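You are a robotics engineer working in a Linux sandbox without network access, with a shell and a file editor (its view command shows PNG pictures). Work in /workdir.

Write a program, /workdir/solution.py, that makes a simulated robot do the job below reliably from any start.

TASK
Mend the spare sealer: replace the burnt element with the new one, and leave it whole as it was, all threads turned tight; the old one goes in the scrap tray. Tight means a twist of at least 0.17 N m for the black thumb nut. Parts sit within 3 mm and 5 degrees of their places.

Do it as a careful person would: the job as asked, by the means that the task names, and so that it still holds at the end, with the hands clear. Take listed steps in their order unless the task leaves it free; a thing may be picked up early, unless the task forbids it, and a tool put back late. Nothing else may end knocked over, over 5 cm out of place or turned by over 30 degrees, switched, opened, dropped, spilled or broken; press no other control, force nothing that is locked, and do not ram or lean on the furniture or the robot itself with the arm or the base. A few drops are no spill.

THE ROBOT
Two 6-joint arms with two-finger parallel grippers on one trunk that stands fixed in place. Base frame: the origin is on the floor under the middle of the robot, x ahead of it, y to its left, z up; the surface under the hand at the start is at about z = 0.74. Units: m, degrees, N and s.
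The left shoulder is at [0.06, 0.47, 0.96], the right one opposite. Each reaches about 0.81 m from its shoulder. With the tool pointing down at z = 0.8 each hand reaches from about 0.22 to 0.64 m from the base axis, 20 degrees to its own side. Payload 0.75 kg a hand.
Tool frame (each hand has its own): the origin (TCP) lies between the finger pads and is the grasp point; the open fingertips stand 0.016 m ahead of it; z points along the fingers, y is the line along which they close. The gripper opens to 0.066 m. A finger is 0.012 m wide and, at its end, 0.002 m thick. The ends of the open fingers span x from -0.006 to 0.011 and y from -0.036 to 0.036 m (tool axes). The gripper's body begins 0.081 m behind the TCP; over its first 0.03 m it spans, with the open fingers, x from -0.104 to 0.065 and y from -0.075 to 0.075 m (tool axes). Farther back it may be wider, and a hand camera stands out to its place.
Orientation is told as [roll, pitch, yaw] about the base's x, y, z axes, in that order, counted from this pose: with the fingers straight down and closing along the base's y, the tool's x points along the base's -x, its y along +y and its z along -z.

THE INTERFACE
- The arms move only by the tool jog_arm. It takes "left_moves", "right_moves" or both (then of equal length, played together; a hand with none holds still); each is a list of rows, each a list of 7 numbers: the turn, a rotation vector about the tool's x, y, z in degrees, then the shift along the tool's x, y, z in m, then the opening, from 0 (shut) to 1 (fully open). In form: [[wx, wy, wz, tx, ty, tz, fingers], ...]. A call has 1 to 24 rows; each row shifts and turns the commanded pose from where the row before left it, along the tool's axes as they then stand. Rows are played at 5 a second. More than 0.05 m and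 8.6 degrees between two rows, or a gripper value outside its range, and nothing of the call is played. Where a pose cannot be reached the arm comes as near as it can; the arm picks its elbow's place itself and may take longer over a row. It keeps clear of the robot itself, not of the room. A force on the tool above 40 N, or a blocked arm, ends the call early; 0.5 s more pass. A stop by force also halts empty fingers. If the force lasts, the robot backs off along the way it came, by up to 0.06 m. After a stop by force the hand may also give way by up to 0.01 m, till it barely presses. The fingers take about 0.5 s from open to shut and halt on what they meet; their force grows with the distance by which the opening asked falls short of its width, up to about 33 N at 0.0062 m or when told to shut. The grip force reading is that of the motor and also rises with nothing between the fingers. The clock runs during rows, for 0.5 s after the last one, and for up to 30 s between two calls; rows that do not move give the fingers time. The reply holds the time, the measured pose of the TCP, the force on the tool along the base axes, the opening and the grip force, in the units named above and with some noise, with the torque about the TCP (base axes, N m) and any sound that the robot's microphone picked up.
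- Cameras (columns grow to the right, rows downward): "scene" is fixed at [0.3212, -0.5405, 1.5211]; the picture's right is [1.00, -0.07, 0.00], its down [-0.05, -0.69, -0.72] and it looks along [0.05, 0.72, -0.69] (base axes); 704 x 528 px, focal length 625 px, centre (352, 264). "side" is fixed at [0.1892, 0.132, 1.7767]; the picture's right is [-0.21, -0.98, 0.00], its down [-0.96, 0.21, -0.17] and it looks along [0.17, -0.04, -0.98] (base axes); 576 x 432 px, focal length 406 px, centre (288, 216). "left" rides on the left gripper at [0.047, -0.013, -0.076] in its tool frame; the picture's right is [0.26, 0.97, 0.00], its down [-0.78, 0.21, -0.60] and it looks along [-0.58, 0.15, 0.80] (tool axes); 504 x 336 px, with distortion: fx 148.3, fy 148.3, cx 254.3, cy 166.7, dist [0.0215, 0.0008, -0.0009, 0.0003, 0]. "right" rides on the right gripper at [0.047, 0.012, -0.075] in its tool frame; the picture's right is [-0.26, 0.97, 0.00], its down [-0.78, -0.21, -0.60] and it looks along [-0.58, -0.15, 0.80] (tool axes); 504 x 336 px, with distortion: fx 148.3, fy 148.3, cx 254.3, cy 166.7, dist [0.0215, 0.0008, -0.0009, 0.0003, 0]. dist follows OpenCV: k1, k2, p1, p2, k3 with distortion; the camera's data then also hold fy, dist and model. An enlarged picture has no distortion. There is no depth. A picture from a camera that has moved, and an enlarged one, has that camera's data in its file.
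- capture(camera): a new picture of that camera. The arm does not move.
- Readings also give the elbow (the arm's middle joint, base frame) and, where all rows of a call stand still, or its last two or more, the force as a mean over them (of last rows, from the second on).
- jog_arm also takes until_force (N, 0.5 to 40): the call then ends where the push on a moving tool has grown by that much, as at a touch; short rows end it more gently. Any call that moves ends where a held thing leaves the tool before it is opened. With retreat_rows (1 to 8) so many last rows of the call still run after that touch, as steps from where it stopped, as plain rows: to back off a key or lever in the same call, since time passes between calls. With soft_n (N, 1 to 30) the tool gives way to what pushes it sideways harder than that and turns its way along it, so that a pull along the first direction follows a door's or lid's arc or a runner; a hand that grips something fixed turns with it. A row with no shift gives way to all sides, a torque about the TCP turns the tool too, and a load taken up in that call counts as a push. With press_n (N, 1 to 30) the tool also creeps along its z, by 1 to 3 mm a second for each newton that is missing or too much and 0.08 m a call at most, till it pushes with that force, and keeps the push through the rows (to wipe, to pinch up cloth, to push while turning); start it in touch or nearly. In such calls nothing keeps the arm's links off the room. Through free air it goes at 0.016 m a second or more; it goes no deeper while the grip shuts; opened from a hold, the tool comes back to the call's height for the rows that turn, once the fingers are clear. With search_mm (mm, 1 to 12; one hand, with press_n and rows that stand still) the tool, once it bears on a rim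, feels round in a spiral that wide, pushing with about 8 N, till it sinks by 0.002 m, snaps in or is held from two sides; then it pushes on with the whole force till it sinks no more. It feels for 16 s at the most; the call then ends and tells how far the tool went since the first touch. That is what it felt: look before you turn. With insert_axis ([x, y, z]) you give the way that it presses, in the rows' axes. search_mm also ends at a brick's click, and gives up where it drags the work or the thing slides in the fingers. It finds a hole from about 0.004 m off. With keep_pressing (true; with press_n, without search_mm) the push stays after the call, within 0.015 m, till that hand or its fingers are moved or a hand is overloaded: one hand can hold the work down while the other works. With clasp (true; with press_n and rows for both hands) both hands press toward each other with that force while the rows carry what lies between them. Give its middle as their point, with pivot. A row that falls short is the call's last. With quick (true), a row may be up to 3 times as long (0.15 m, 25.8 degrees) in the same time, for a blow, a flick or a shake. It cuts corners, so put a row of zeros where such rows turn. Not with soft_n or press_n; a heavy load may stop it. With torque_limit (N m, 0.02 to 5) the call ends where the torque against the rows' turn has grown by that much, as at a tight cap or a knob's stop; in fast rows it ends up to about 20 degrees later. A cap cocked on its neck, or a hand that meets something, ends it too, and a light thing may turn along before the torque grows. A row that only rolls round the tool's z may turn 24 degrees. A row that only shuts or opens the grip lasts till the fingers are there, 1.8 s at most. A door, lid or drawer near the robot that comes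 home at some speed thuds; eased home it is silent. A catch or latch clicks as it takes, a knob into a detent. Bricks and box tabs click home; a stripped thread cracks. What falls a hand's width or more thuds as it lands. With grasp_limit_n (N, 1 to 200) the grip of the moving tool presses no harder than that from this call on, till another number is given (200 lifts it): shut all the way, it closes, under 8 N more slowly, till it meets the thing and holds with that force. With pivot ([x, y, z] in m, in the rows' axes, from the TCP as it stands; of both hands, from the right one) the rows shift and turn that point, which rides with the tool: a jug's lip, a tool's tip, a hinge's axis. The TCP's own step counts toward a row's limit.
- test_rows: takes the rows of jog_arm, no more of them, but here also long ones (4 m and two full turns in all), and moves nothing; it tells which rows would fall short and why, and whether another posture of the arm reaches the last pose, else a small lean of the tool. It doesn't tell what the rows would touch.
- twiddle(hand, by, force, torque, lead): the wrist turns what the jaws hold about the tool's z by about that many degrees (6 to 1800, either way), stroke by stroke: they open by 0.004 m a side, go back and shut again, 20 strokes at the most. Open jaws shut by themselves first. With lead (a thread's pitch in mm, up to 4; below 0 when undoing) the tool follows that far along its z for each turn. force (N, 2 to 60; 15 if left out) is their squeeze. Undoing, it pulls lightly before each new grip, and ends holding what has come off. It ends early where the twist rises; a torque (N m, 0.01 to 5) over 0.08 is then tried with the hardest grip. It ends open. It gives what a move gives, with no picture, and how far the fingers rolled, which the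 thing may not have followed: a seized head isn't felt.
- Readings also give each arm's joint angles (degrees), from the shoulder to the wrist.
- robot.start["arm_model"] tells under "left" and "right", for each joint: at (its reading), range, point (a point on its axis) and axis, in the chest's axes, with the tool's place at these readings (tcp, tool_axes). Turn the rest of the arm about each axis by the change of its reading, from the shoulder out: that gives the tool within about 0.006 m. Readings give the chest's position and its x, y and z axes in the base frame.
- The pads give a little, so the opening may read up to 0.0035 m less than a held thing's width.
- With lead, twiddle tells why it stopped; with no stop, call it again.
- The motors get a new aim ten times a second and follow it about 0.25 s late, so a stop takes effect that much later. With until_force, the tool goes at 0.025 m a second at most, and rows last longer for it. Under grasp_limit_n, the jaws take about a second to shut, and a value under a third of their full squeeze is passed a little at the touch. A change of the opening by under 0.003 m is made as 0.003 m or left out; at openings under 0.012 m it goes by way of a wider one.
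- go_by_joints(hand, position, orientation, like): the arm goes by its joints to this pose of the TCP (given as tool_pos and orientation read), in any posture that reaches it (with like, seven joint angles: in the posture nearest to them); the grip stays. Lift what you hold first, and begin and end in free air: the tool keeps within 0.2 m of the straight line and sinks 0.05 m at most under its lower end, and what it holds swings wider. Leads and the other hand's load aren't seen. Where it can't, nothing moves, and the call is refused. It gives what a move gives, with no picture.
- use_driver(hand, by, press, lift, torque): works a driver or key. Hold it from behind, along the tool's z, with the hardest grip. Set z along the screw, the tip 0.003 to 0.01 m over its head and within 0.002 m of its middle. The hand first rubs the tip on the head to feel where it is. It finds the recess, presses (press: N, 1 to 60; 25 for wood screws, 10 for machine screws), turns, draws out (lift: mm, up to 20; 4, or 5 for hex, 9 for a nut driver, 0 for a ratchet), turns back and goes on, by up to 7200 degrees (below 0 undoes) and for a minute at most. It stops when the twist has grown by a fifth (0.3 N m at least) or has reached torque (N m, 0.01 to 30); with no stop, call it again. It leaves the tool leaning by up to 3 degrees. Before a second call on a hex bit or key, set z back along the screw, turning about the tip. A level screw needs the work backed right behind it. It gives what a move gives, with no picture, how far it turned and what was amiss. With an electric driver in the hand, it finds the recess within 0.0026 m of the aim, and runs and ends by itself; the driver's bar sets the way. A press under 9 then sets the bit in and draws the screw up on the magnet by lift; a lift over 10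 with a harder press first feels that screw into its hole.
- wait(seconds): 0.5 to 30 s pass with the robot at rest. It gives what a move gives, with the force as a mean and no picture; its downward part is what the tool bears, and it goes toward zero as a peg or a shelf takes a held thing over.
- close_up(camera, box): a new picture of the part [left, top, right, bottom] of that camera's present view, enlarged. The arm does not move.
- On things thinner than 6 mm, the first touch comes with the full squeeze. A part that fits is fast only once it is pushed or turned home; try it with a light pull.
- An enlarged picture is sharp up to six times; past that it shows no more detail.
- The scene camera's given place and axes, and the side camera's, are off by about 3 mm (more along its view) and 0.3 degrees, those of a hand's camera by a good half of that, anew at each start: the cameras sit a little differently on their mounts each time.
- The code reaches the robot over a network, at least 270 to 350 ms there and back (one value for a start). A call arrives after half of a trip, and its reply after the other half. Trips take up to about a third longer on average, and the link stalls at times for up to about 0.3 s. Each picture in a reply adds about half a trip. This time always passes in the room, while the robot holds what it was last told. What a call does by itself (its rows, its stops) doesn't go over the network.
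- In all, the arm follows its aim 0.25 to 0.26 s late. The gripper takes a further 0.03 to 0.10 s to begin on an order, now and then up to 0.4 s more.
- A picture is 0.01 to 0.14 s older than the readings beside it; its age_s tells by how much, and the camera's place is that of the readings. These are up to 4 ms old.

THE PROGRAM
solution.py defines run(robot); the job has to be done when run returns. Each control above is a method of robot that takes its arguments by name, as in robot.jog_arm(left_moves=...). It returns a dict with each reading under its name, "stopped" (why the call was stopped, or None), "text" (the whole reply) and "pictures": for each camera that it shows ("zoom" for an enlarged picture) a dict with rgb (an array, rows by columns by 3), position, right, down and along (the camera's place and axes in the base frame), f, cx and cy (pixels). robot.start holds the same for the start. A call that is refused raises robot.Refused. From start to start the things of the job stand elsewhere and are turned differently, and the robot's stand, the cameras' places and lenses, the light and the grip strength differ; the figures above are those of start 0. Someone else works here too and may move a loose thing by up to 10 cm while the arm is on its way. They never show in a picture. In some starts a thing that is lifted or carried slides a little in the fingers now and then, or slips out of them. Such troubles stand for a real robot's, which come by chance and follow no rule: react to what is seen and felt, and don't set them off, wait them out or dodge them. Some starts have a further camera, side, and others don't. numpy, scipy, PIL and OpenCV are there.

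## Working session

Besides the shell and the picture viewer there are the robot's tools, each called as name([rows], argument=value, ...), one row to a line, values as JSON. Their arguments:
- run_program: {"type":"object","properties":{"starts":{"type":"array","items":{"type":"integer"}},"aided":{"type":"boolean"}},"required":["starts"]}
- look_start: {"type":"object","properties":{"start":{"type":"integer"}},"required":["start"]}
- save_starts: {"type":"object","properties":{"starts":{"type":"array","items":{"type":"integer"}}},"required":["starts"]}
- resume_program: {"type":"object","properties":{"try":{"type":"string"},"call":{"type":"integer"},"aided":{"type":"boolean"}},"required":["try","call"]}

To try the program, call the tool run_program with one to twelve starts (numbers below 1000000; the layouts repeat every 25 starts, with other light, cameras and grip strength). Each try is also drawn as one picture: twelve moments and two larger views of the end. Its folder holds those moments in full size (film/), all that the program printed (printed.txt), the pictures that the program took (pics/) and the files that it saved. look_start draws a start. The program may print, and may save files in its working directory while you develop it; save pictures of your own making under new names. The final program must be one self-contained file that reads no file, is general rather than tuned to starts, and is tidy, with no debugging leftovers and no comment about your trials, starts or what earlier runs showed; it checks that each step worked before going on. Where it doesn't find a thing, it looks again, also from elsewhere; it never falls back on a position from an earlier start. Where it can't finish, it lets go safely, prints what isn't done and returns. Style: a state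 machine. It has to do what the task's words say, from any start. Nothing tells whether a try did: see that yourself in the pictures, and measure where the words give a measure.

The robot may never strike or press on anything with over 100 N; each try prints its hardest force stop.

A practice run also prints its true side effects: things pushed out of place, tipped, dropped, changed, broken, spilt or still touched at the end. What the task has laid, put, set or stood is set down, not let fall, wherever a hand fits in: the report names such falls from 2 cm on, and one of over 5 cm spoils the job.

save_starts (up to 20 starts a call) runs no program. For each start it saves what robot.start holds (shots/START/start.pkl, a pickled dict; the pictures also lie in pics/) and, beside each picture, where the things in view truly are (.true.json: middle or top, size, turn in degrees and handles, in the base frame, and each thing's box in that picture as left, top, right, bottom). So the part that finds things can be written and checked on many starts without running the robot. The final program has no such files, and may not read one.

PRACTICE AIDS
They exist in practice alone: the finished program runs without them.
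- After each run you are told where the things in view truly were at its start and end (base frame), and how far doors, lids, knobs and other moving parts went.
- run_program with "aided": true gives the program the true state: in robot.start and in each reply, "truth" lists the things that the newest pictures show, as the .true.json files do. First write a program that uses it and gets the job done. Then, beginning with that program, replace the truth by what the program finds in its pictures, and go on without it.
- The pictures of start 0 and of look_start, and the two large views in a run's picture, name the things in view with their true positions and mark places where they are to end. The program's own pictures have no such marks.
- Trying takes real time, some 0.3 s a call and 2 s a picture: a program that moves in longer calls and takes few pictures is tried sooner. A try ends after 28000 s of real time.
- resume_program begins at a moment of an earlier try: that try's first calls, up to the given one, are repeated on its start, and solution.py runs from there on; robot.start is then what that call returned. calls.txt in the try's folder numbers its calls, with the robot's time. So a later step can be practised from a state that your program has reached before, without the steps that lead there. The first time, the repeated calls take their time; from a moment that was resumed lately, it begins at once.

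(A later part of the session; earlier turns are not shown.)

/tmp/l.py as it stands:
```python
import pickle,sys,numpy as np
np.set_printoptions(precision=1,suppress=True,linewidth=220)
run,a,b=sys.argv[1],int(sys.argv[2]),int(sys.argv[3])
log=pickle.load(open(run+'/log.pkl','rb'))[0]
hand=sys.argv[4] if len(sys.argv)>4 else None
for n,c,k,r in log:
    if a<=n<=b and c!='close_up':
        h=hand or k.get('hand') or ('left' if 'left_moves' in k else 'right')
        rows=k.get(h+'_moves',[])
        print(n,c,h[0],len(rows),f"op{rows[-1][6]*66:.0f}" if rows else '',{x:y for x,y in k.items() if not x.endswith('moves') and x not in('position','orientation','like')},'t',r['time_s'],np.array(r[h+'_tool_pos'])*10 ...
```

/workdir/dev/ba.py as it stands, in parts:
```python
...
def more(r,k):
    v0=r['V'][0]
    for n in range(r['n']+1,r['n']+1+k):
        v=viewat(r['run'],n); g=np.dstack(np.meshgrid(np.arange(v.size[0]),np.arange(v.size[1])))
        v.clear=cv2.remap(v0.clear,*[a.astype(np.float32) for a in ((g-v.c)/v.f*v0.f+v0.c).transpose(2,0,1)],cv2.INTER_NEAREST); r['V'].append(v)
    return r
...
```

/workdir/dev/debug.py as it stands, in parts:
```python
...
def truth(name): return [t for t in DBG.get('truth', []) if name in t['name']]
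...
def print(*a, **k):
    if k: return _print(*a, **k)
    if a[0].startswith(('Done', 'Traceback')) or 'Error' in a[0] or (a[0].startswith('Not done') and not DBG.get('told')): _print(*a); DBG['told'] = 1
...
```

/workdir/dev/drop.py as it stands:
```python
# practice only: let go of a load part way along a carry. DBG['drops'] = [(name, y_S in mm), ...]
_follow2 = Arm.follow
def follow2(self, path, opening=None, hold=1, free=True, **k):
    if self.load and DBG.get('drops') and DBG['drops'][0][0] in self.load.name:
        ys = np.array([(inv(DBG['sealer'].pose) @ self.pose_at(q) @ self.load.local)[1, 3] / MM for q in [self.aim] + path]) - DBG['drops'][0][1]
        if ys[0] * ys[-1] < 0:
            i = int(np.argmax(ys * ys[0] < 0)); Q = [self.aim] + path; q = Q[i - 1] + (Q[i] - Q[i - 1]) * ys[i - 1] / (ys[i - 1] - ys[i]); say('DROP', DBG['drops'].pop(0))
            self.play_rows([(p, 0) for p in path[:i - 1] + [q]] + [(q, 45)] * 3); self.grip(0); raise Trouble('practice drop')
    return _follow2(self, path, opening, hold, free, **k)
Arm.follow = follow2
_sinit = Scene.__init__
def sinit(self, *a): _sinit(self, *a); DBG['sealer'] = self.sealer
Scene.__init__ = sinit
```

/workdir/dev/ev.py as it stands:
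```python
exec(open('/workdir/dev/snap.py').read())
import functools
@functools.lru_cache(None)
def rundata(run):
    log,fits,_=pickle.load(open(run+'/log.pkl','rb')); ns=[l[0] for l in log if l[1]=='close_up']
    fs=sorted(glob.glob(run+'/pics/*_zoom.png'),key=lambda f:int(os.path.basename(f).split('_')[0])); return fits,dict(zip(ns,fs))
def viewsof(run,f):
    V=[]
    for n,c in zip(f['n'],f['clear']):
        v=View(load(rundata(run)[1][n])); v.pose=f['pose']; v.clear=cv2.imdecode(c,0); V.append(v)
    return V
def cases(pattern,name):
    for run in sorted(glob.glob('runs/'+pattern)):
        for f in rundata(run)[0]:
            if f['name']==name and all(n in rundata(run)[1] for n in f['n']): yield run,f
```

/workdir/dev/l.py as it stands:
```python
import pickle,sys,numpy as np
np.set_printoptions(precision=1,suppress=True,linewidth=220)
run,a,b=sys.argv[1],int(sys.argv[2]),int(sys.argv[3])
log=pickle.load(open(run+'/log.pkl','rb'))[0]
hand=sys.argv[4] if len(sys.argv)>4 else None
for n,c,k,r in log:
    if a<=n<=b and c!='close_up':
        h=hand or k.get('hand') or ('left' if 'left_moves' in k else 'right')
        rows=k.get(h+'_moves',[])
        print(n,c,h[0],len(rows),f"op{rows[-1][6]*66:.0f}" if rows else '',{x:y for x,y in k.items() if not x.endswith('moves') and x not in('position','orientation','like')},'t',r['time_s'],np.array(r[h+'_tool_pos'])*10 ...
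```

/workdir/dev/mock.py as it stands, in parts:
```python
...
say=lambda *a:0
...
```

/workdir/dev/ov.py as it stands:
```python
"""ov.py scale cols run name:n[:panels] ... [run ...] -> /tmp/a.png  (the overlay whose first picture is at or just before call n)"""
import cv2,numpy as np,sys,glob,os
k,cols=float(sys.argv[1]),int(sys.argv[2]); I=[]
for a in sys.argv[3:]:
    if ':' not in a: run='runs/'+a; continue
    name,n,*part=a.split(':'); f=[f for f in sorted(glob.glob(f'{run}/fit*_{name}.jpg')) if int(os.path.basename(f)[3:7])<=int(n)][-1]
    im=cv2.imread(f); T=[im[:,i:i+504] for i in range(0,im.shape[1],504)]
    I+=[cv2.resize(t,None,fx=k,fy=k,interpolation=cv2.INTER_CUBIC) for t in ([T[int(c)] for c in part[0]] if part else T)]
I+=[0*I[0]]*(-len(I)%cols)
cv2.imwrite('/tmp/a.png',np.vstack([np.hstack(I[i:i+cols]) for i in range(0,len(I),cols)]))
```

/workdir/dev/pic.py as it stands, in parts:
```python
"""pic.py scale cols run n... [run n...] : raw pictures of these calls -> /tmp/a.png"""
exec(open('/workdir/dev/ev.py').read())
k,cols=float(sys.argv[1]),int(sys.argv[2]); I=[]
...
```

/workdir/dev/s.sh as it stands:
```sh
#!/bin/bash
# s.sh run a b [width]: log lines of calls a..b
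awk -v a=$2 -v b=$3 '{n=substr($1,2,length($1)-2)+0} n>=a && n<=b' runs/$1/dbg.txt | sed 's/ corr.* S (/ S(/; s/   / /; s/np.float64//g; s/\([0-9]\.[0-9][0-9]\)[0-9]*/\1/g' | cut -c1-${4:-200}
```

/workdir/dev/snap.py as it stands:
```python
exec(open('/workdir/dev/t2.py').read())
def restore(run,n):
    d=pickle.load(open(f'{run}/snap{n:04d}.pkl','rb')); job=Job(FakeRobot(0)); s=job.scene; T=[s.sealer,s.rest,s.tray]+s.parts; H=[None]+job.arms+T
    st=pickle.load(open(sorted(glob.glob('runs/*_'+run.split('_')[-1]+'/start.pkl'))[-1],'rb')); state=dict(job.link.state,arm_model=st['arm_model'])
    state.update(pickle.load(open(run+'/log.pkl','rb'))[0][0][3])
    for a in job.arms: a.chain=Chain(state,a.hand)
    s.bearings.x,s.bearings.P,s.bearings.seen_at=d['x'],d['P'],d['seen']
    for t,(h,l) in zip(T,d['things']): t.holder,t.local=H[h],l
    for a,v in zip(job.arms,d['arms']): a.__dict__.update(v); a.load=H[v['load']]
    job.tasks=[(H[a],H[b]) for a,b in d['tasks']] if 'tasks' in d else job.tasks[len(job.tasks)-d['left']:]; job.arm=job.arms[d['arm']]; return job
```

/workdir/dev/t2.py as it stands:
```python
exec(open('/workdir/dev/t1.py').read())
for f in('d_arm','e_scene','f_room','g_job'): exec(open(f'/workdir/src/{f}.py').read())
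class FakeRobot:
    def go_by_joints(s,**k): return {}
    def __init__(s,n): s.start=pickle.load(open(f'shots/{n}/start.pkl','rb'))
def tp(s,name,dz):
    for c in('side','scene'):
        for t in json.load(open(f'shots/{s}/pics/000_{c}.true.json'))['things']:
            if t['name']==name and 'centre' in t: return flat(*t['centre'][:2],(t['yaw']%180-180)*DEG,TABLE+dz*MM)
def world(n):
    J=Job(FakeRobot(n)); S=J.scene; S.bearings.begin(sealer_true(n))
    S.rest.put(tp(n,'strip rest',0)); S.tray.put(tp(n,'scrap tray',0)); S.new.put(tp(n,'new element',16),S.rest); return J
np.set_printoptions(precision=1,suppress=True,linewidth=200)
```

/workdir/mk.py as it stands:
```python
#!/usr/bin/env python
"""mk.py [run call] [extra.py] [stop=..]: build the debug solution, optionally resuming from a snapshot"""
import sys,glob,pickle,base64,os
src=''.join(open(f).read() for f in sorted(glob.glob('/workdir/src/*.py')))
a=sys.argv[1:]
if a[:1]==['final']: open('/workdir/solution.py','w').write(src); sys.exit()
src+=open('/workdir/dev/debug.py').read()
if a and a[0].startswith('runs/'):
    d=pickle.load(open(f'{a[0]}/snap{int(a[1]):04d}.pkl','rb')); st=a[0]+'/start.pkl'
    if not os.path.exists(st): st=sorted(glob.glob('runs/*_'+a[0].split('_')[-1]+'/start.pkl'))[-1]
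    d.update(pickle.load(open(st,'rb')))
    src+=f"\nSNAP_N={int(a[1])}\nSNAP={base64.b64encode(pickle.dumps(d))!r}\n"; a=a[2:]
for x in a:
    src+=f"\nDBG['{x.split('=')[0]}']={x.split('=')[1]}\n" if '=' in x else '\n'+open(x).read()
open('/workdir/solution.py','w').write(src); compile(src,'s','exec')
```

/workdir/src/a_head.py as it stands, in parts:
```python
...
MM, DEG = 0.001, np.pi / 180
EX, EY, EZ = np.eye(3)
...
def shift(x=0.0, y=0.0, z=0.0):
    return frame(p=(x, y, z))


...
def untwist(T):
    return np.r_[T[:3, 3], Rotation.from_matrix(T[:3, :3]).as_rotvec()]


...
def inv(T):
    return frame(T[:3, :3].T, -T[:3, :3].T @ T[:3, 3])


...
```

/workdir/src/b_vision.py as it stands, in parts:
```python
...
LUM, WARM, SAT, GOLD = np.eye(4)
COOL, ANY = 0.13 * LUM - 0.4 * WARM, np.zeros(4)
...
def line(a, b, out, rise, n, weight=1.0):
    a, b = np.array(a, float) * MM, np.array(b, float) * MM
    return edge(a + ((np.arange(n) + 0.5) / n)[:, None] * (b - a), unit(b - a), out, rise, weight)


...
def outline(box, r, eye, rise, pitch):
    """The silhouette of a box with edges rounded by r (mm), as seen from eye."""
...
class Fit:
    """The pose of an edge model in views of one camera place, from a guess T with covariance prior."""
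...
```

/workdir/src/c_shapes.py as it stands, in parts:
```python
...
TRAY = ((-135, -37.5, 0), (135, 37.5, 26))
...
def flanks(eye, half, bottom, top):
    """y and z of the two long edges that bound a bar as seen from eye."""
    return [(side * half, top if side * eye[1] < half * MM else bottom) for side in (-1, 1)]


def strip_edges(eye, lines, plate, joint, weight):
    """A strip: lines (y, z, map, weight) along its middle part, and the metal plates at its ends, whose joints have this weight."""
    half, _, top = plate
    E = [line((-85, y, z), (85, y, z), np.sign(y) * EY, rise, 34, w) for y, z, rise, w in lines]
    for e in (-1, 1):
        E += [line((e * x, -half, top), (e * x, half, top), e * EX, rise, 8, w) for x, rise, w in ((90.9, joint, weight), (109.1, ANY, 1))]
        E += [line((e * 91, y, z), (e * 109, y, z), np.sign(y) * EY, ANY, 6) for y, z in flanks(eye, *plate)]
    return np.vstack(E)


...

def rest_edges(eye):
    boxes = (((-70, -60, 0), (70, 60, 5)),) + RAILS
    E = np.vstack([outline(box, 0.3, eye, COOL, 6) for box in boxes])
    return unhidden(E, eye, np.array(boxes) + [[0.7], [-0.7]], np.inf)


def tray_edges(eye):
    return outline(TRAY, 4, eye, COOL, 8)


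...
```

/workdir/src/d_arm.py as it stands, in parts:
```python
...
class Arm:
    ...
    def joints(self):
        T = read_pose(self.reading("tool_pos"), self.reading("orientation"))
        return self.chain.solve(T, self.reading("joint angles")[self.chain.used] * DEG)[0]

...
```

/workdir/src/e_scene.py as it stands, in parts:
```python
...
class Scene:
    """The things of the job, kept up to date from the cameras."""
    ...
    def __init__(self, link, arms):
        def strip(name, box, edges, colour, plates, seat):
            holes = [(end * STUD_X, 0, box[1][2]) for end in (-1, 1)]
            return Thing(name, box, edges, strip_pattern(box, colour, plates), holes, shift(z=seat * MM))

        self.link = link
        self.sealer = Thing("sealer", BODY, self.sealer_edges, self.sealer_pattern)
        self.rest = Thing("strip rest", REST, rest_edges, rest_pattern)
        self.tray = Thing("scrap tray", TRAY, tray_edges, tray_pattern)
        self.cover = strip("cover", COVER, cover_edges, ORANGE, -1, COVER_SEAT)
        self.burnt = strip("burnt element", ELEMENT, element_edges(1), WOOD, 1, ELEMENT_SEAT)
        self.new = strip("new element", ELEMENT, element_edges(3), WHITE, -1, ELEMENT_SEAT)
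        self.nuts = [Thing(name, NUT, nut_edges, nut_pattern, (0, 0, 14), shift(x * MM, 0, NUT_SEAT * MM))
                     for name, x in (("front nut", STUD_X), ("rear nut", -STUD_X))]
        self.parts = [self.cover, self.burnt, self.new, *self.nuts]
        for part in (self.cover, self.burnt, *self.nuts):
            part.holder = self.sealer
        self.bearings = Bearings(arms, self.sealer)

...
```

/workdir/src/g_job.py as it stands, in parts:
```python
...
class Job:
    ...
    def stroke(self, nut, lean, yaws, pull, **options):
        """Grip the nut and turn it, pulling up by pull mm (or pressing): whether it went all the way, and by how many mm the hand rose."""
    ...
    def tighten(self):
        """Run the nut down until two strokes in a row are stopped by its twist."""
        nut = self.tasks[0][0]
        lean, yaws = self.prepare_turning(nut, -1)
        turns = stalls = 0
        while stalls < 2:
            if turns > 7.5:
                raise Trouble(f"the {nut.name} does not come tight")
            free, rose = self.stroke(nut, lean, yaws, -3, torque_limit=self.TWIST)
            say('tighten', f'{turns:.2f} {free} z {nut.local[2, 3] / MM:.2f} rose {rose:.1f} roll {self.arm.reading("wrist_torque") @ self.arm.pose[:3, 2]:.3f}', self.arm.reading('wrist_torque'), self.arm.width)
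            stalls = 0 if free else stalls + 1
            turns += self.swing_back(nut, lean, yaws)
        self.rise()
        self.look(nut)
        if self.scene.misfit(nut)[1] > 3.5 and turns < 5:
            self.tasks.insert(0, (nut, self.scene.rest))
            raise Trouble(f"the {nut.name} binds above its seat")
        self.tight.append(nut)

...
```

```bash
cd /workdir && dev/s.sh 024_start31 382 460 150 | grep -v -E "truth|sight"; python dev/l.py runs/024_start31 387 393 | cut -c1-130; python dev/ov.py 0.8 3 024_start31 scrap:384 scrap:387 scrap:394 burnt:430:1 burnt:450:1 burnt:452:1
```

```text
[382] STATE draw_up [('burnt element', 'scrap tray')] t=766
[384] track scrap tray True 0.83 65 moved (-1.9 5.8 0.5) onS (16.6 108.2)
[387] track scrap tray True 0.19 11 moved (0.0 0.0 0.0) onS (16.5 108.2)
[391] STATE search [('burnt element', 'scrap tray')] t=786
[393] see scrap tray  True 0.94 46 n0/1 moved (-2.2 1.9 0.3 -0.0 0.1 -0.5) sd (0.4 0.3 0.4) onS (21.0 78.9 0.3)
[393] STATE take [('burnt element', 'scrap tray')] t=789
[397] track scrap tray True 1.00 26 moved (-3.0 0.6 -0.2) onS (18.2 79.6)
[397] see burnt element  True 0.86 211 n0/15 moved (-0.0 0.1 -0.7 0.6 0.5 0.1) sd (0.1 0.1 0.3) onS (-0.0 0.1 59.3)
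[402] see burnt element  True 0.82 199 n0/15 moved (-0.1 0.0 -0.8 1.0 0.4 0.1) sd (0.1 0.1 0.4) onS (-0.1 0.1 58.5)
[412] see burnt element held True 0.82 184 n5/18 moved (0.3 0.5 0.6 0.5 -0.4 -0.2) sd (0.1 0.1 0.4) onS (0.6 0.6 91.0)
[412] STATE set_down [('burnt element', 'scrap tray')] t=814
[413] !! stopped in row 4 (right hand): the held thing left the tool; the commanded pose is now the measured one ['stopped in row 4 (right hand): the 
[414] TROUBLE the right hand was stopped in row 4 (right hand): the held thing left the tool; the commanded pose is now the measured one
[414] STATE back_off [('burnt element', 'scrap tray')] t=821
[415] STATE search [('burnt element', 'scrap tray')] t=823
[417] see burnt element  True 0.85 129 n2/8 moved (-28.0 -8.3 45.9 0.9 0.1 0.3) sd (0.5 0.1 0.5) onS (14.3 31.1 47.9)
[420] see burnt element  True 0.75 189 n0/15 moved (-0.1 0.0 0.2 0.3 -0.2 -0.0) sd (0.2 0.1 0.2) onS (14.1 31.3 48.2)
[420] STATE take [('burnt element', 'scrap tray')] t=827
[424] see burnt element  True 0.78 207 n0/15 moved (0.4 0.4 -0.1 0.1 0.2 0.1) sd (0.3 0.2 0.6) onS (14.5 31.7 48.1)
[429] see burnt element  True 0.77 269 n0/15 moved (-0.9 0.3 -1.1 0.8 0.4 0.2) sd (0.3 0.1 0.3) onS (13.5 31.8 47.0)
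[437] see burnt element held True 0.81 202 n0/18 moved (0.3 0.1 1.1 -0.1 -0.3 0.3) sd (0.2 0.1 0.2) onS (14.1 31.2 88.6)
[437] STATE set_down [('burnt element', 'scrap tray')] t=862
[441] see burnt element held True 0.84 211 n12/18 moved (-0.3 -0.1 -0.2 0.2 0.1 0.1) sd (0.2 0.1 0.2) onS (29.2 41.6 126.2)
[441] track scrap tray True 1.00 25 moved (-0.0 -0.6 -0.2) onS (20.1 79.2)
[446] see burnt element held True 0.82 205 n1/18 moved (0.4 0.0 0.4 -0.3 -0.2 -0.2) sd (0.2 0.1 0.2) onS (17.1 71.3 39.8)
[446] track scrap tray True 0.12 2 moved (0.0 0.0 0.0) onS (20.3 79.5)
[452] see burnt element  True 0.80 148 n0/16 moved (-0.3 -1.8 0.9 0.0 -0.3 -0.1) sd (1.6 0.1 1.1) onS (19.8 68.7 4.9)
[452] STATE take [('new element', 'sealer')] t=885
[452] END
388 jog_arm r 2 op0 {} t 776.3 [ 566.1 -151.4  818.6] [ -0.9 -10.8 -13.3] F [-3.8 -1.8  2.5] T [-0.03, -0.13, 0.13] w 0.0 22.9 
389 jog_arm r 10 op0 {} t 779.2 [ 565.5 -152.5  768.1] [ -1.3 -10.7 -13.4] F [-1.5 -1.2  2.6] T [-0.06, 0.16, 0.04] w 0.0 22.9 
390 jog_arm r 18 op0 {} t 783.8 [ 519.2 -145.   770.2] [ -0.9   1.  -13.9] F [17.2 10.8 -4.9] T [0.04, -0.2, -0.03] w 0.0 22.7 
391 jog_arm r 9 op0 {} t 786.5 [ 517.2 -143.2  843.6] [ -1.1   1.3 -13.6] F [ 0.6 -1.5 -6.2] T [0.04, -0.16, 0.03] w 0.0 23.0 
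392 jog_arm r 7 op66 {} t 788.9 [ 543.1 -148.2  873.5] [ -0.5 -18.5   8.6] F [14.   9.8 -1.9] T [0.01, 0.18, -0.14] w 66.0 0.1 
```

View /tmp/a.png

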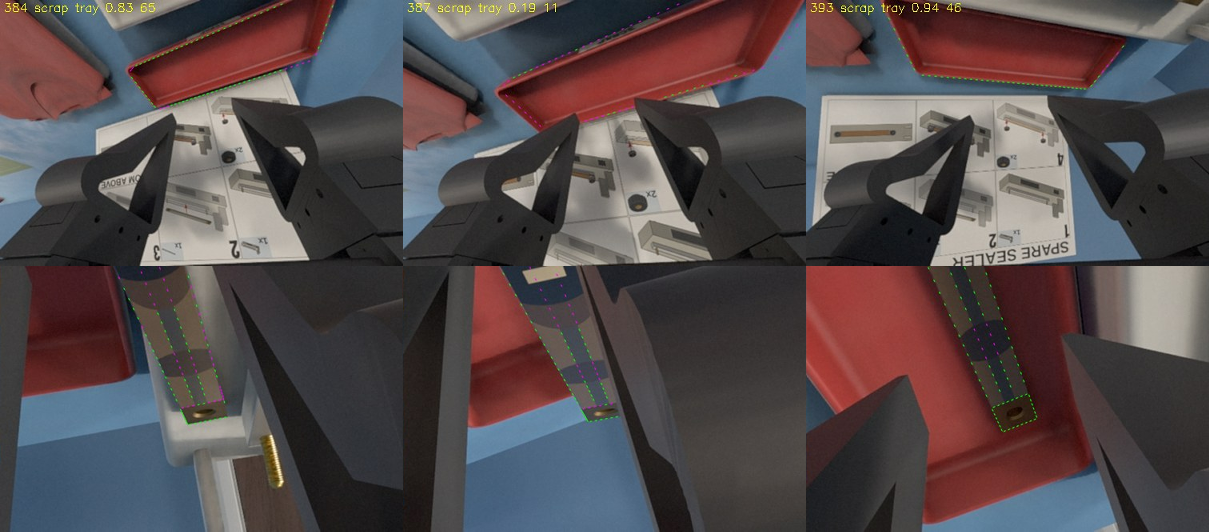

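```bash
cd /workdir && grep -E "^\[(38[0-9]|39[0-9]|402)\].*sight" runs/024_start31/dbg.txt | cut -c1-150; grep -E "scrap tray" runs/023_start31/dbg.txt | head -5 | cut -c1-150;  python dev/ov.py 0.8 3 024_start31 sealer:384 sealer:387 sealer:393
```

```text
[384]   sight right True 1.00 21 corr (0.4 -0.4 -0.1) (0.0 -0.2 -0.0) S (477.1 -80.0 -102.4)
[387]   sight right True 1.00 24 corr (-0.2 0.3 -0.1) (-0.0 0.0 0.1) S (477.1 -80.0 -102.4)
[393]   sight right True 0.92 57 corr (-0.6 0.6 -0.2) (-0.0 0.0 -0.2) S (476.9 -80.1 -102.4)
[397]   sight right True 0.87 177 corr (0.7 0.1 0.5) (-0.1 0.1 0.1) S (477.0 -80.0 -102.4)
[402]   sight right True 0.87 162 corr (-0.3 -0.1 -0.2) (0.2 0.0 0.0) S (477.0 -80.0 -102.4)
[27]   see scrap tray  True 0.76 56 n3/9 moved (-1.4 6.5 0.3 0.0 0.0 -0.5) sd (0.4 0.2 0.3) onS (16.9 104.8 0.3)
[74]   track scrap tray True 0.81 22 moved (0.3 -2.9 0.1) onS (19.2 101.4)
[176]   track scrap tray True 0.86 37 moved (1.0 2.7 -0.1) onS (19.1 105.1)
[337]   track scrap tray True 1.00 39 moved (5.3 0.3 0.9) onS (17.1 102.9)
[382] STATE take [('burnt element', 'scrap tray')] t=764
```

View /tmp/a.png

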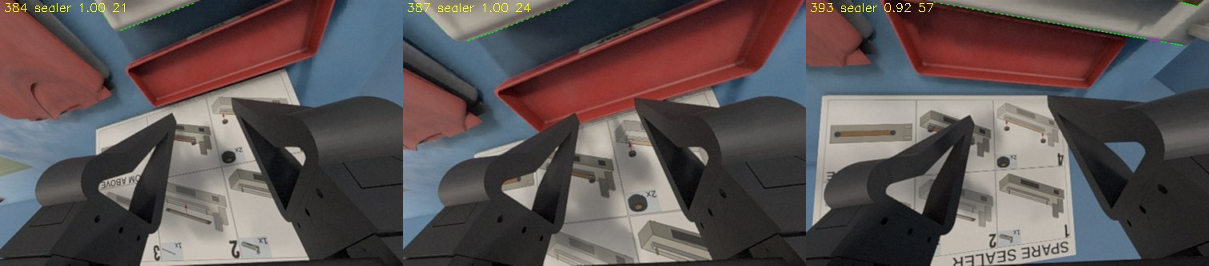

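```bash
cd /workdir && grep -E "STATE take" runs/023_start26/dbg.txt | cut -c1-80; n=$(grep -E "STATE take \[\('burnt" runs/023_start26/dbg.txt | head -1 | sed 's/\[\([0-9]*\)\].*/\1/'); ./mk.py runs/023_start26 $n dev/drop.py stop=4 "drops=[('burnt',15),('burnt',39),('burnt',60)]"; echo $n
```

```text
[351] STATE take [('cover', 'strip rest')] t=680
[384] STATE take [('burnt element', 'scrap tray')] t=720
[417] STATE take [('new element', 'sealer')] t=763
[459] STATE take [('cover', 'sealer')] t=812
[510] STATE take [('rear nut', 'sealer')] t=870
[764] STATE take [('front nut', 'sealer')] t=1339
384
```

resume_program(try="023_start26", call=384, aided=true)

```text
start 26: the program ran to its end; ended at 852 s after 88 calls; force stops 0; side effects: burnt strip was dropped, not set down; picture: runs/025_start26/film.png
truly, at the start (base frame, m): spare sealer middle [0.453, -0.01, 0.796], turned -98.0 degrees; new element middle [0.261, -0.065, 0.758], turned -98.0 degrees; jaw cover middle [0.449, -0.035, 0.802], turned -98.0 degrees; black thumb nut middle [0.463, 0.064, 0.814], turned -98.0 degrees; black thumb nut middle [0.436, -0.134, 0.814], turned -98.0 degrees; scrap tray top [0.562, -0.067, 0.744], turned -92.0 degrees; spare sealer arm middle [0.481, 0.189, 0.985], turned to 115.0 degrees (shut 0.0, open 115.0); strip rest middle [0.305, -0.071, 0.748], turned -98.0 degrees; folded red t-shirt middle [0.428, -0.337, 0.771], turned -91.0 degrees; folded grey t-shirt middle [0.425, -0.334, 0.75], turned -94.0 degrees; scrap tray middle [0.562, -0.067, 0.753], turned -92.0 degrees; sealer leaflet middle [0.764, -0.056, 0.873], turned -95.0 degrees
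truly, at the end (base frame, m): spare sealer middle [0.451, -0.011, 0.796], turned -99.0 degrees; new element middle [0.261, -0.065, 0.758], turned -98.0 degrees; jaw cover middle [0.346, -0.075, 0.761], turned -97.0 degrees; black thumb nut middle [0.317, -0.038, 0.752], turned -90.0 degrees; black thumb nut middle [0.298, -0.09, 0.752], turned -157.0 degrees; burnt element middle [0.525, -0.077, 0.746], turned -97.0 degrees; scrap tray top [0.522, -0.067, 0.744], turned -99.0 degrees; scrap tray middle [0.522, -0.067, 0.753], turned -99.0 degrees; strip rest middle [0.305, -0.071, 0.748], turned -98.0 degrees; spare sealer arm middle [0.481, 0.188, 0.985], turned to 115.0 degrees (shut 0.0, open 115.0); folded red t-shirt middle [0.428, -0.337, 0.771], turned -91.0 degrees; folded grey t-shirt middle [0.425, -0.334, 0.75], turned -94.0 degrees; sealer leaflet middle [0.764, -0.056, 0.873], turned -95.0 degrees
truly, parts that move: spare sealer arm turns from 0 (shut) to 115 (open) degrees: 115 at the start, 115 to 115 on the way, 115 at the end
```

```bash
cd /workdir && cat > dev/q.sh <<'E'
#!/bin/bash
# q.sh run a b what: states, troubles, sightings and the truth of one thing
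dev/s.sh $1 $2 $3 400 | grep -v -E "sight|track|!!" | sed -E "s/truth.*($4 \([^)]*\) [^ ]* [^ ;]*).*/truth \1/; s/ sd \([^)]*\)//; s/ \[\(.*\)\]//" | awk '{k=$0; sub(/^\[[0-9]*\]/,"",k); if($2=="truth"){if(k==l)next; l=k} print}' | cut -c1-130
E
chmod +x dev/q.sh; dev/q.sh 025_start26 384 700 bur | head -70
```

```text
[384] STATE draw_up t=721
[393] truth new (261.0 -65.0 758.0) -98.0 0; cover (346.0 -75.0 761.0) -97.0 0; nut (317.0 -38.0 752.0) -90.0 0; nut (298.0 -90.0 
[393] STATE search t=742
[395] see scrap tray  True 0.69 49 n4/9 moved (-1.6 0.8 -0.2 -0.0 -0.0 0.2) onS (19.6 84.3 -0.2)
[395] STATE draw_up t=744
[404] truth bur (447.0 -35.0 802.0) -99.0 0
[404] STATE search t=761
[406] see scrap tray  True 0.88 35 n0/1 moved (-1.5 2.4 0.2 0.0 -0.0 -3.0) onS (19.3 79.5 0.2)
[406] STATE take t=763
[410] see burnt element  True 0.89 217 n0/1 moved (0.0 0.2 -0.7 0.6 0.6 0.0) onS (0.0 0.2 59.3)
[415] see burnt element  True 0.84 202 n0/15 moved (0.3 0.1 -0.3 0.6 0.1 0.1) onS (0.3 0.3 59.1)
[423] see burnt element held True 0.80 176 n6/18 moved (-0.1 0.5 -0.2 1.1 0.1 0.1) onS (0.2 1.0 91.5)
[423] truth bur (448.0 -35.0 835.0) -99.0 0
[423] STATE set_down t=783
[423] DROP ('burnt', 15)
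[425] TROUBLE practice drop
[425] STATE back_off t=790
[426] STATE search t=791
[428] see burnt element  True 0.64 97 n7/9 moved (-3.1 26.8 -12.9 0.0 0.6 4.1) onS (-3.1 26.8 47.1)
[431] see burnt element  False 0.60 153 n0/15 moved (-0.4 0.4 0.5 -0.0 -0.5 -0.7) onS (-3.5 27.3 47.7)
[434] see burnt element  False 0.38 95 n0/15 moved (-1.8 1.3 0.1 -0.2 0.2 0.0) onS (-1.8 1.4 60.1)
[437] see burnt element  True 0.72 181 n6/15 moved (-7.3 2.1 -2.3 0.1 0.1 -1.0) onS (-3.5 26.5 47.7)
[437] truth bur (474.0 -36.0 790.0) -95.0 180
[437] STATE take t=795
[441] see burnt element  True 0.66 190 n0/15 moved (0.2 0.1 0.2 -0.1 -0.1 -0.1) onS (-3.5 26.4 47.9)
[446] see burnt element  True 0.67 258 n12/15 moved (-17.8 0.6 -2.1 -0.1 -1.3 -0.4) onS (-21.5 25.7 45.8)
[455] see burnt element held True 0.62 165 n0/18 moved (-1.7 1.4 -0.3 0.5 0.5 -0.1) onS (-23.4 24.7 89.2)
[455] truth bur (473.0 -35.0 834.0) -95.0 180
[455] STATE set_down t=831
[455] DROP ('burnt', 39)
[457] TROUBLE practice drop
[457] STATE back_off t=838
[458] STATE search t=840
[460] see burnt element  True 0.75 114 n5/9 moved (18.1 98.8 -77.9 -1.6 0.8 1.8) onS (18.1 98.8 -17.9)
[463] see burnt element  False 0.61 170 n6/15 moved (0.3 -0.1 -0.3 -0.2 0.9 0.6) onS (18.5 98.7 -18.2)
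[466] see burnt element  False 0.38 96 n0/15 moved (-0.9 0.9 1.5 0.1 1.2 0.4) onS (-1.0 0.9 61.5)
[469] see burnt element  False 0.65 172 n2/15 moved (-0.6 6.8 -12.1 0.0 -0.1 0.4) onS (30.0 83.0 3.9)
[472] see burnt element  True 0.68 183 n7/15 moved (-2.9 5.7 -6.8 -1.2 1.3 1.2) onS (26.3 90.7 -4.8)
[472] truth bur (525.0 -77.0 746.0) -97.0 180
[472] STATE take t=844
[472] END
```

```bash
cd /workdir && python dev/ov.py 0.9 3 025_start26 burnt:429:012 burnt:444:012 burnt:461:012 scrap:395 scrap:406 scrap:386
```

```text
(no output)
```

View /tmp/a.png

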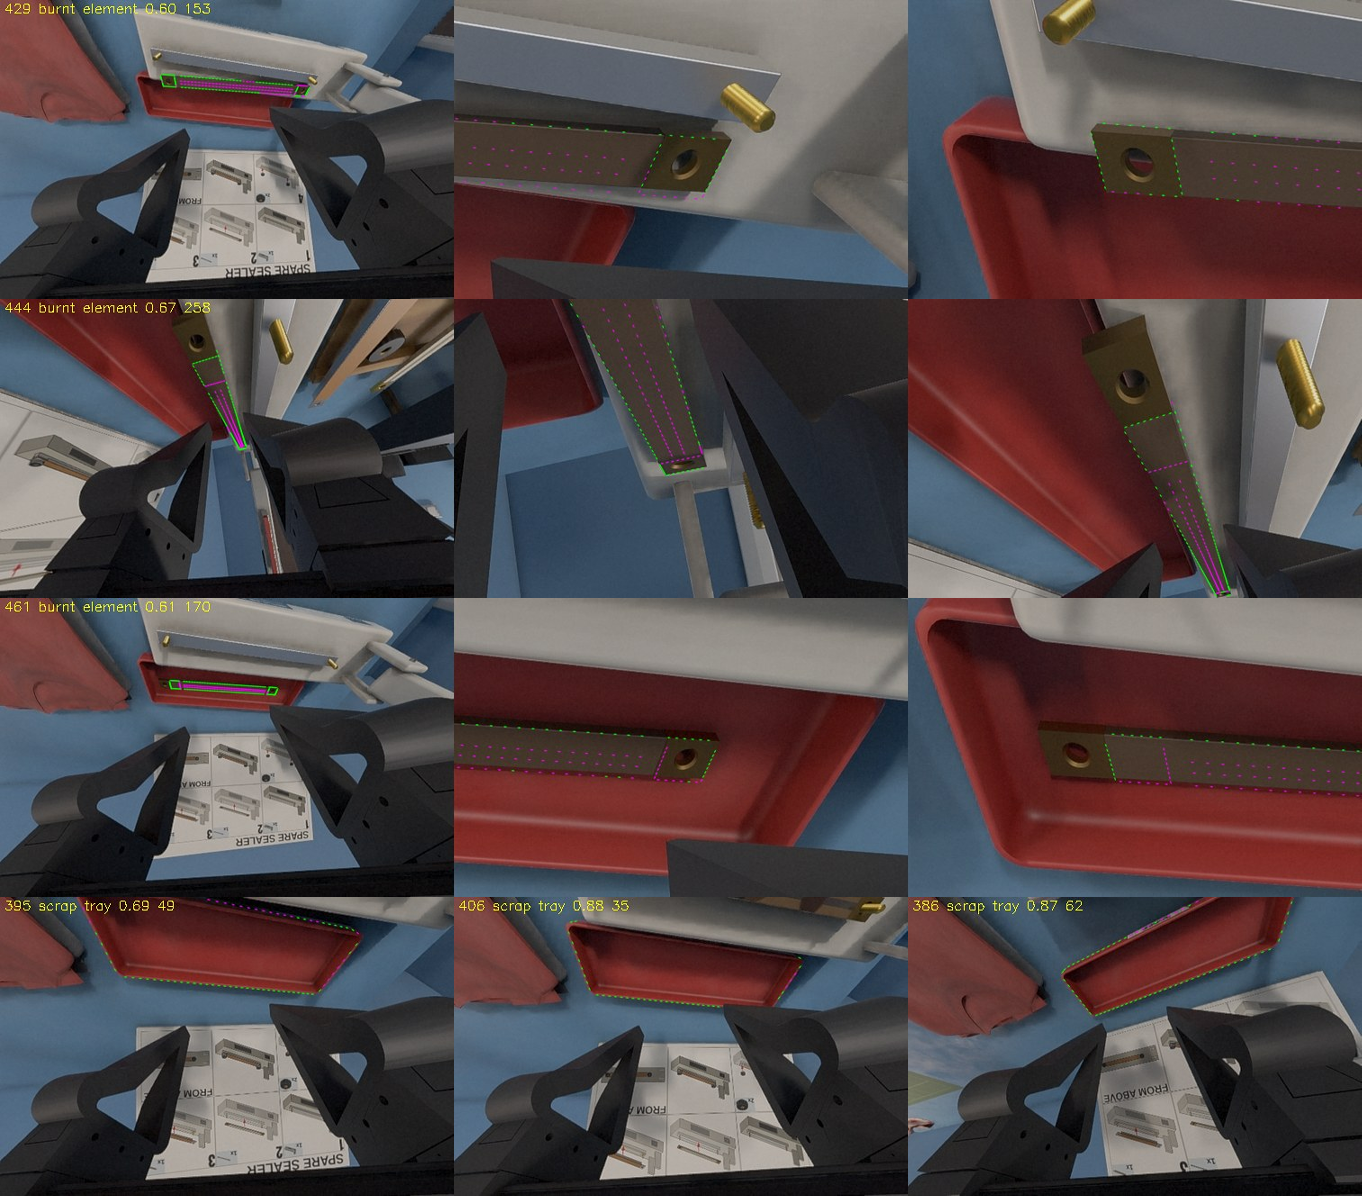

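```bash
cd /workdir && cat > /tmp/a.py <<'E'
import os
exec(open('/workdir/dev/ev.py').read())
def model(wire_w,joint_w,end,end_w=1):
    def edges(eye):
        E=[line((-85,y,z),(85,y,z),np.sign(y)*EY,ANY,34) for y,z in flanks(eye,6.9,0,5)]+[line((-85,y,5),(85,y,5),np.sign(y)*EY,WARM+LUM,34,wire_w) for y in(-2,2) if wire_w]
        for e in(-1,1):
            E+=[line((e*x,-7,5),(e*x,7,5),e*EX,r,8,w) for x,r,w in((90.9,GOLD,joint_w),(109.1,end,end_w))]
            E+=[line((e*91,y,z),(e*109,y,z),np.sign(y)*EY,ANY,6) for y,z in flanks(eye,7,0,5)]
        return np.vstack(E)
    return edges
name=sys.argv[1]
Ms={'old':model(.4,1,ANY),'plain':model(0,1,ANY),'plain2':model(0,2,ANY),'gold2':model(0,2,-1.5*GOLD,2),'gold1':model(0,1,-1.5*GOLD,2)} if name[0]=='b' else {'old':model(.4,3,ANY),'gold':model(.4,3,-1.5*GOLD,2)}
res={k:[] for k in Ms}
for run,f in cases('02[345]_*',name):
    if f['share']<.55 or (run[5:8]=='023' and run[-2:]=='31' and f['n'][0]>412): continue
    V=viewsof(run,f)
    for k,m in Ms.items():
        F=[Fit(V,f['T']@shift(d*MM),m,Scene.LYING) for d in(0,18,-18)]; sc=[x.hits*x.share for x in F]
        mv=[untwist(inv(f['T'])@x.T)[0]/MM for x in F]
        oth=max([s for s,d in zip(sc,mv) if abs(d-mv[0])>5]+[0]); res[k].append((F[0].share,oth/sc[0],abs(mv[0]),run[5:8]+run[-3:],f['n'][0]))
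for k,R in res.items():
    A=np.array([r[:3] for r in R]); print(name[:3],k,len(R),'share',np.percentile(A[:,0],[0,5,50]).round(2).tolist(),'rival',np.percentile(A[:,1],[50,90]).round(2).tolist(),'moved',np.percentile(A[:,2],[50,95,100]).round(1).tolist(),[(r[3],r[4],round(float(r[1]),2)) for r in R if r[1]>1][:12])
E
python /tmp/a.py "burnt element" > /tmp/o1 & python /tmp/a.py "new element"; wait; cat /tmp/o1
cat > /tmp/b.py <<'E'
import os
exec(open('/workdir/dev/ev.py').read())
def model(low,end,rise):
    def edges(eye):
        E=outline(TRAY,4,eye,rise,8); E[:,13]=np.where(E[:,2]<.01,low,1)*np.where(np.abs(E[:,3])<.5,end,1); return E
    return edges
Ms={'old':model(1,1,COOL),'low':model(.3,1,COOL),'lowend':model(.3,2,COOL),'warm':model(.3,2,-.5*WARM),'warm1':model(1,2,-.5*WARM),'red':model(1,2,.5*(GOLD-WARM))}
res={k:[] for k in Ms}
for run,f in cases('02[2345]_*','scrap tray'):
    if f['share']<.6: continue
    V=viewsof(run,f)
    for k,m in Ms.items():
        F=max((Fit(V,f['T']@shift(0,d*MM),m,Scene.STANDING/4,reach=5) for d in(0,5,-5)),key=lambda x:x.hits*x.share); G=Fit(V,F.T@shift(.05),m,Scene.STANDING/4,reach=5)
        res[k].append((F.share,G.share,untwist(inv(f['T'])@F.T)[1]/MM))
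for k,R in res.items():
    A=np.array(R); print(k,len(R),'share',np.percentile(A[:,0],[0,5,20,50]).round(2).tolist(),'shifted',np.percentile(A[:,1],[50,90]).round(2).tolist(),'dy',np.percentile(A[:,2],[0,10,50,90,100]).round(1).tolist())
E
python /tmp/b.py
```

```text
new old 121 share [0.83, 0.86, 0.95] rival [0.48, 0.59] moved [0.0, 0.0, 0.3] []
new gold 121 share [0.84, 0.86, 0.94] rival [0.41, 0.57] moved [0.0, 0.1, 0.4] []
bur old 95 share [0.03, 0.48, 0.8] rival [0.69, 0.97] moved [0.0, 0.4, 7.5] [('023t31', 405, 1.05), ('023t55', 381, 1.18), ('024t31', 417, 1.53), ('025t26', 428, 2.25), ('025t26', 439, 1.24), ('025t26', 453, 1.32), ('025t26', 460, 3.96)]
bur plain 95 share [0.04, 0.54, 0.86] rival [0.7, 0.97] moved [0.0, 0.5, 7.6] [('023t55', 381, 1.14), ('023t59', 372, 1.05), ('024t31', 417, 1.1), ('024t31', 435, 1.11), ('024t31', 439, 1.03), ('025t26', 428, 2.33), ('025t26', 439, 1.16), ('025t26', 453, 1.34), ('025t26', 460, 3.91)]
bur plain2 95 share [0.04, 0.51, 0.83] rival [0.58, 0.95] moved [0.0, 0.5, 7.5] [('023t31', 405, 1.13), ('023t55', 381, 1.31), ('024t31', 417, 1.09), ('024t31', 451, 1.0), ('025t26', 428, 2.82), ('025t26', 439, 1.32), ('025t26', 444, 1.06), ('025t26', 453, 1.5), ('025t26', 460, 3.91)]
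bur gold2 95 share [0.04, 0.48, 0.83] rival [0.51, 0.88] moved [0.0, 1.0, 7.6] [('023t31', 405, 1.25), ('023t55', 381, 1.82), ('024t31', 451, 1.06), ('025t26', 428, 2.82), ('025t26', 439, 1.24), ('025t26', 444, 1.07), ('025t26', 453, 1.86), ('025t26', 460, 3.91)]
bur gold1 95 share [0.04, 0.52, 0.86] rival [0.59, 0.98] moved [0.0, 3.3, 8.9] [('023t31', 405, 1.02), ('023t33', 371, 1.01), ('023t55', 381, 1.54), ('024t31', 435, 1.4), ('025t26', 428, 2.33), ('025t26', 439, 1.41), ('025t26', 444, 1.03), ('025t26', 453, 1.25), ('025t26', 460, 3.91)]
old 105 share [0.0, 0.08, 0.79, 0.88] shifted [0.62, 0.8] dy [-6.8, -0.3, 0.0, 0.7, 6.9]
low 105 share [0.0, 0.08, 0.84, 0.91] shifted [0.65, 0.85] dy [-6.7, -0.3, 0.1, 0.8, 6.6]
lowend 105 share [0.0, 0.06, 0.83, 0.9] shifted [0.52, 0.79] dy [-6.7, -0.3, 0.1, 1.3, 6.6]
warm 105 share [0.03, 0.05, 0.83, 0.93] shifted [0.54, 0.8] dy [-6.7, -2.2, 0.0, 0.9, 7.1]
warm1 105 share [0.03, 0.08, 0.81, 0.91] shifted [0.5, 0.79] dy [-6.7, -1.5, -0.1, 0.8, 7.1]
red 105 share [0.0, 0.08, 0.79, 0.89] shifted [0.49, 0.77] dy [-6.7, -1.7, -0.1, 0.7, 5.9]
```

```bash
cd /workdir && cat > /tmp/e.py <<'E'
from dev.ed import *
with Ed(C) as e:
    e.cut('def strip_edges(','def rest_edges','''def strip_edges(eye, lines, plate, joint, end):
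    """A strip: lines (y, z, map, weight) along its middle part, and the metal plates, with the map and weight of their joints and ends."""
    half, _, top = plate
    E = [line((-85, y, z), (85, y, z), np.sign(y) * EY, rise, 34, w) for y, z, rise, w in lines]
    for e in (-1, 1):
        E += [line((e * x, -half, top), (e * x, half, top), e * EX, rise, 8, w) for x, rise, w in ((90.9, *joint), (109.1, *end))]
        E += [line((e * 91, y, z), (e * 109, y, z), np.sign(y) * EY, ANY, 6) for y, z in flanks(eye, *plate)]
    return np.vstack(E)


def cover_edges(eye):
    return strip_edges(eye, [(y, 9, -1.5 * GOLD, 1) for y in (-9.62, 9.62)], (9.85, 7.5, 9), (-WARM, 3), (ANY, 1))


def element_edges(band, joint):
    """band: the y of the heating band's edges where these are clear; joint: the weight of the plates' joints."""
    def edges(eye):
        lines = [(y, z, ANY, 1) for y, z in flanks(eye, 6.9, 0, 5)] + [(y, 5, WARM + LUM, 0.4) for y in band]
        return strip_edges(eye, lines, (7, 0, 5), (GOLD, joint), (-1.5 * GOLD, 2))
    return edges


''')
    e.rep('''    return outline(TRAY, 4, eye, COOL, 8)
''','''    """Its foot lies in shadow and counts less; its short ends count more."""
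    E = outline(TRAY, 4, eye, COOL, 8)
    E[:, 13] = np.where(E[:, 2] < 10 * MM, 0.3, 1) * np.where(E[:, 3] == 0, 2, 1)
    return E
''')
with Ed(E) as e:
    e.rep('element_edges(1)','element_edges((), 1.5)'); e.rep('element_edges(3)','element_edges((-2, 2), 3)')
with Ed(G) as e:
    e.rep('free, rose = self.stroke(nut, lean, yaws, -3','free, _ = self.stroke(nut, lean, yaws, -3')
    e.rep(' rose {rose:.1f}','')
with Ed('/workdir/mk.py') as e:
    e.rep(".write(src); sys.exit()",".write(''.join(l for l in src.splitlines(True) if not l.strip().startswith('say('))); sys.exit()")
E
PYTHONPATH=. python /tmp/e.py; Q=1 python dev/mock.py 8:12 & EV=slip python dev/mock.py 12:16; wait; ./mk.py; python - <<'E'
exec(open('/workdir/dev/t2.py').read())
print(np.unique(tray_edges(np.array([0,-.1,.2]))[:,13],return_counts=True))
E
```

```text
12 OK 1143s cpu 19 slip front nut [  18.2 -118.5    5. ] | take: the right hand was the held thing left the tool
13 OK 1155s cpu 18 slip rear nut [ -85.3 -156.3    5. ] | take: the left hand was the held thing left the tool
14 OK 1108s cpu 19 slip cover [ 44.7 -86.4  16. ] | set_down: the left hand was the held thing left the tool
15 OK 1168s cpu 19 slip rear nut [  -8.3 -132.5    5. ] | take: the left hand was the held thing left the tool
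(array([0.3, 0.6, 1. , 2. ]), array([33,  2, 33, 18]))
```

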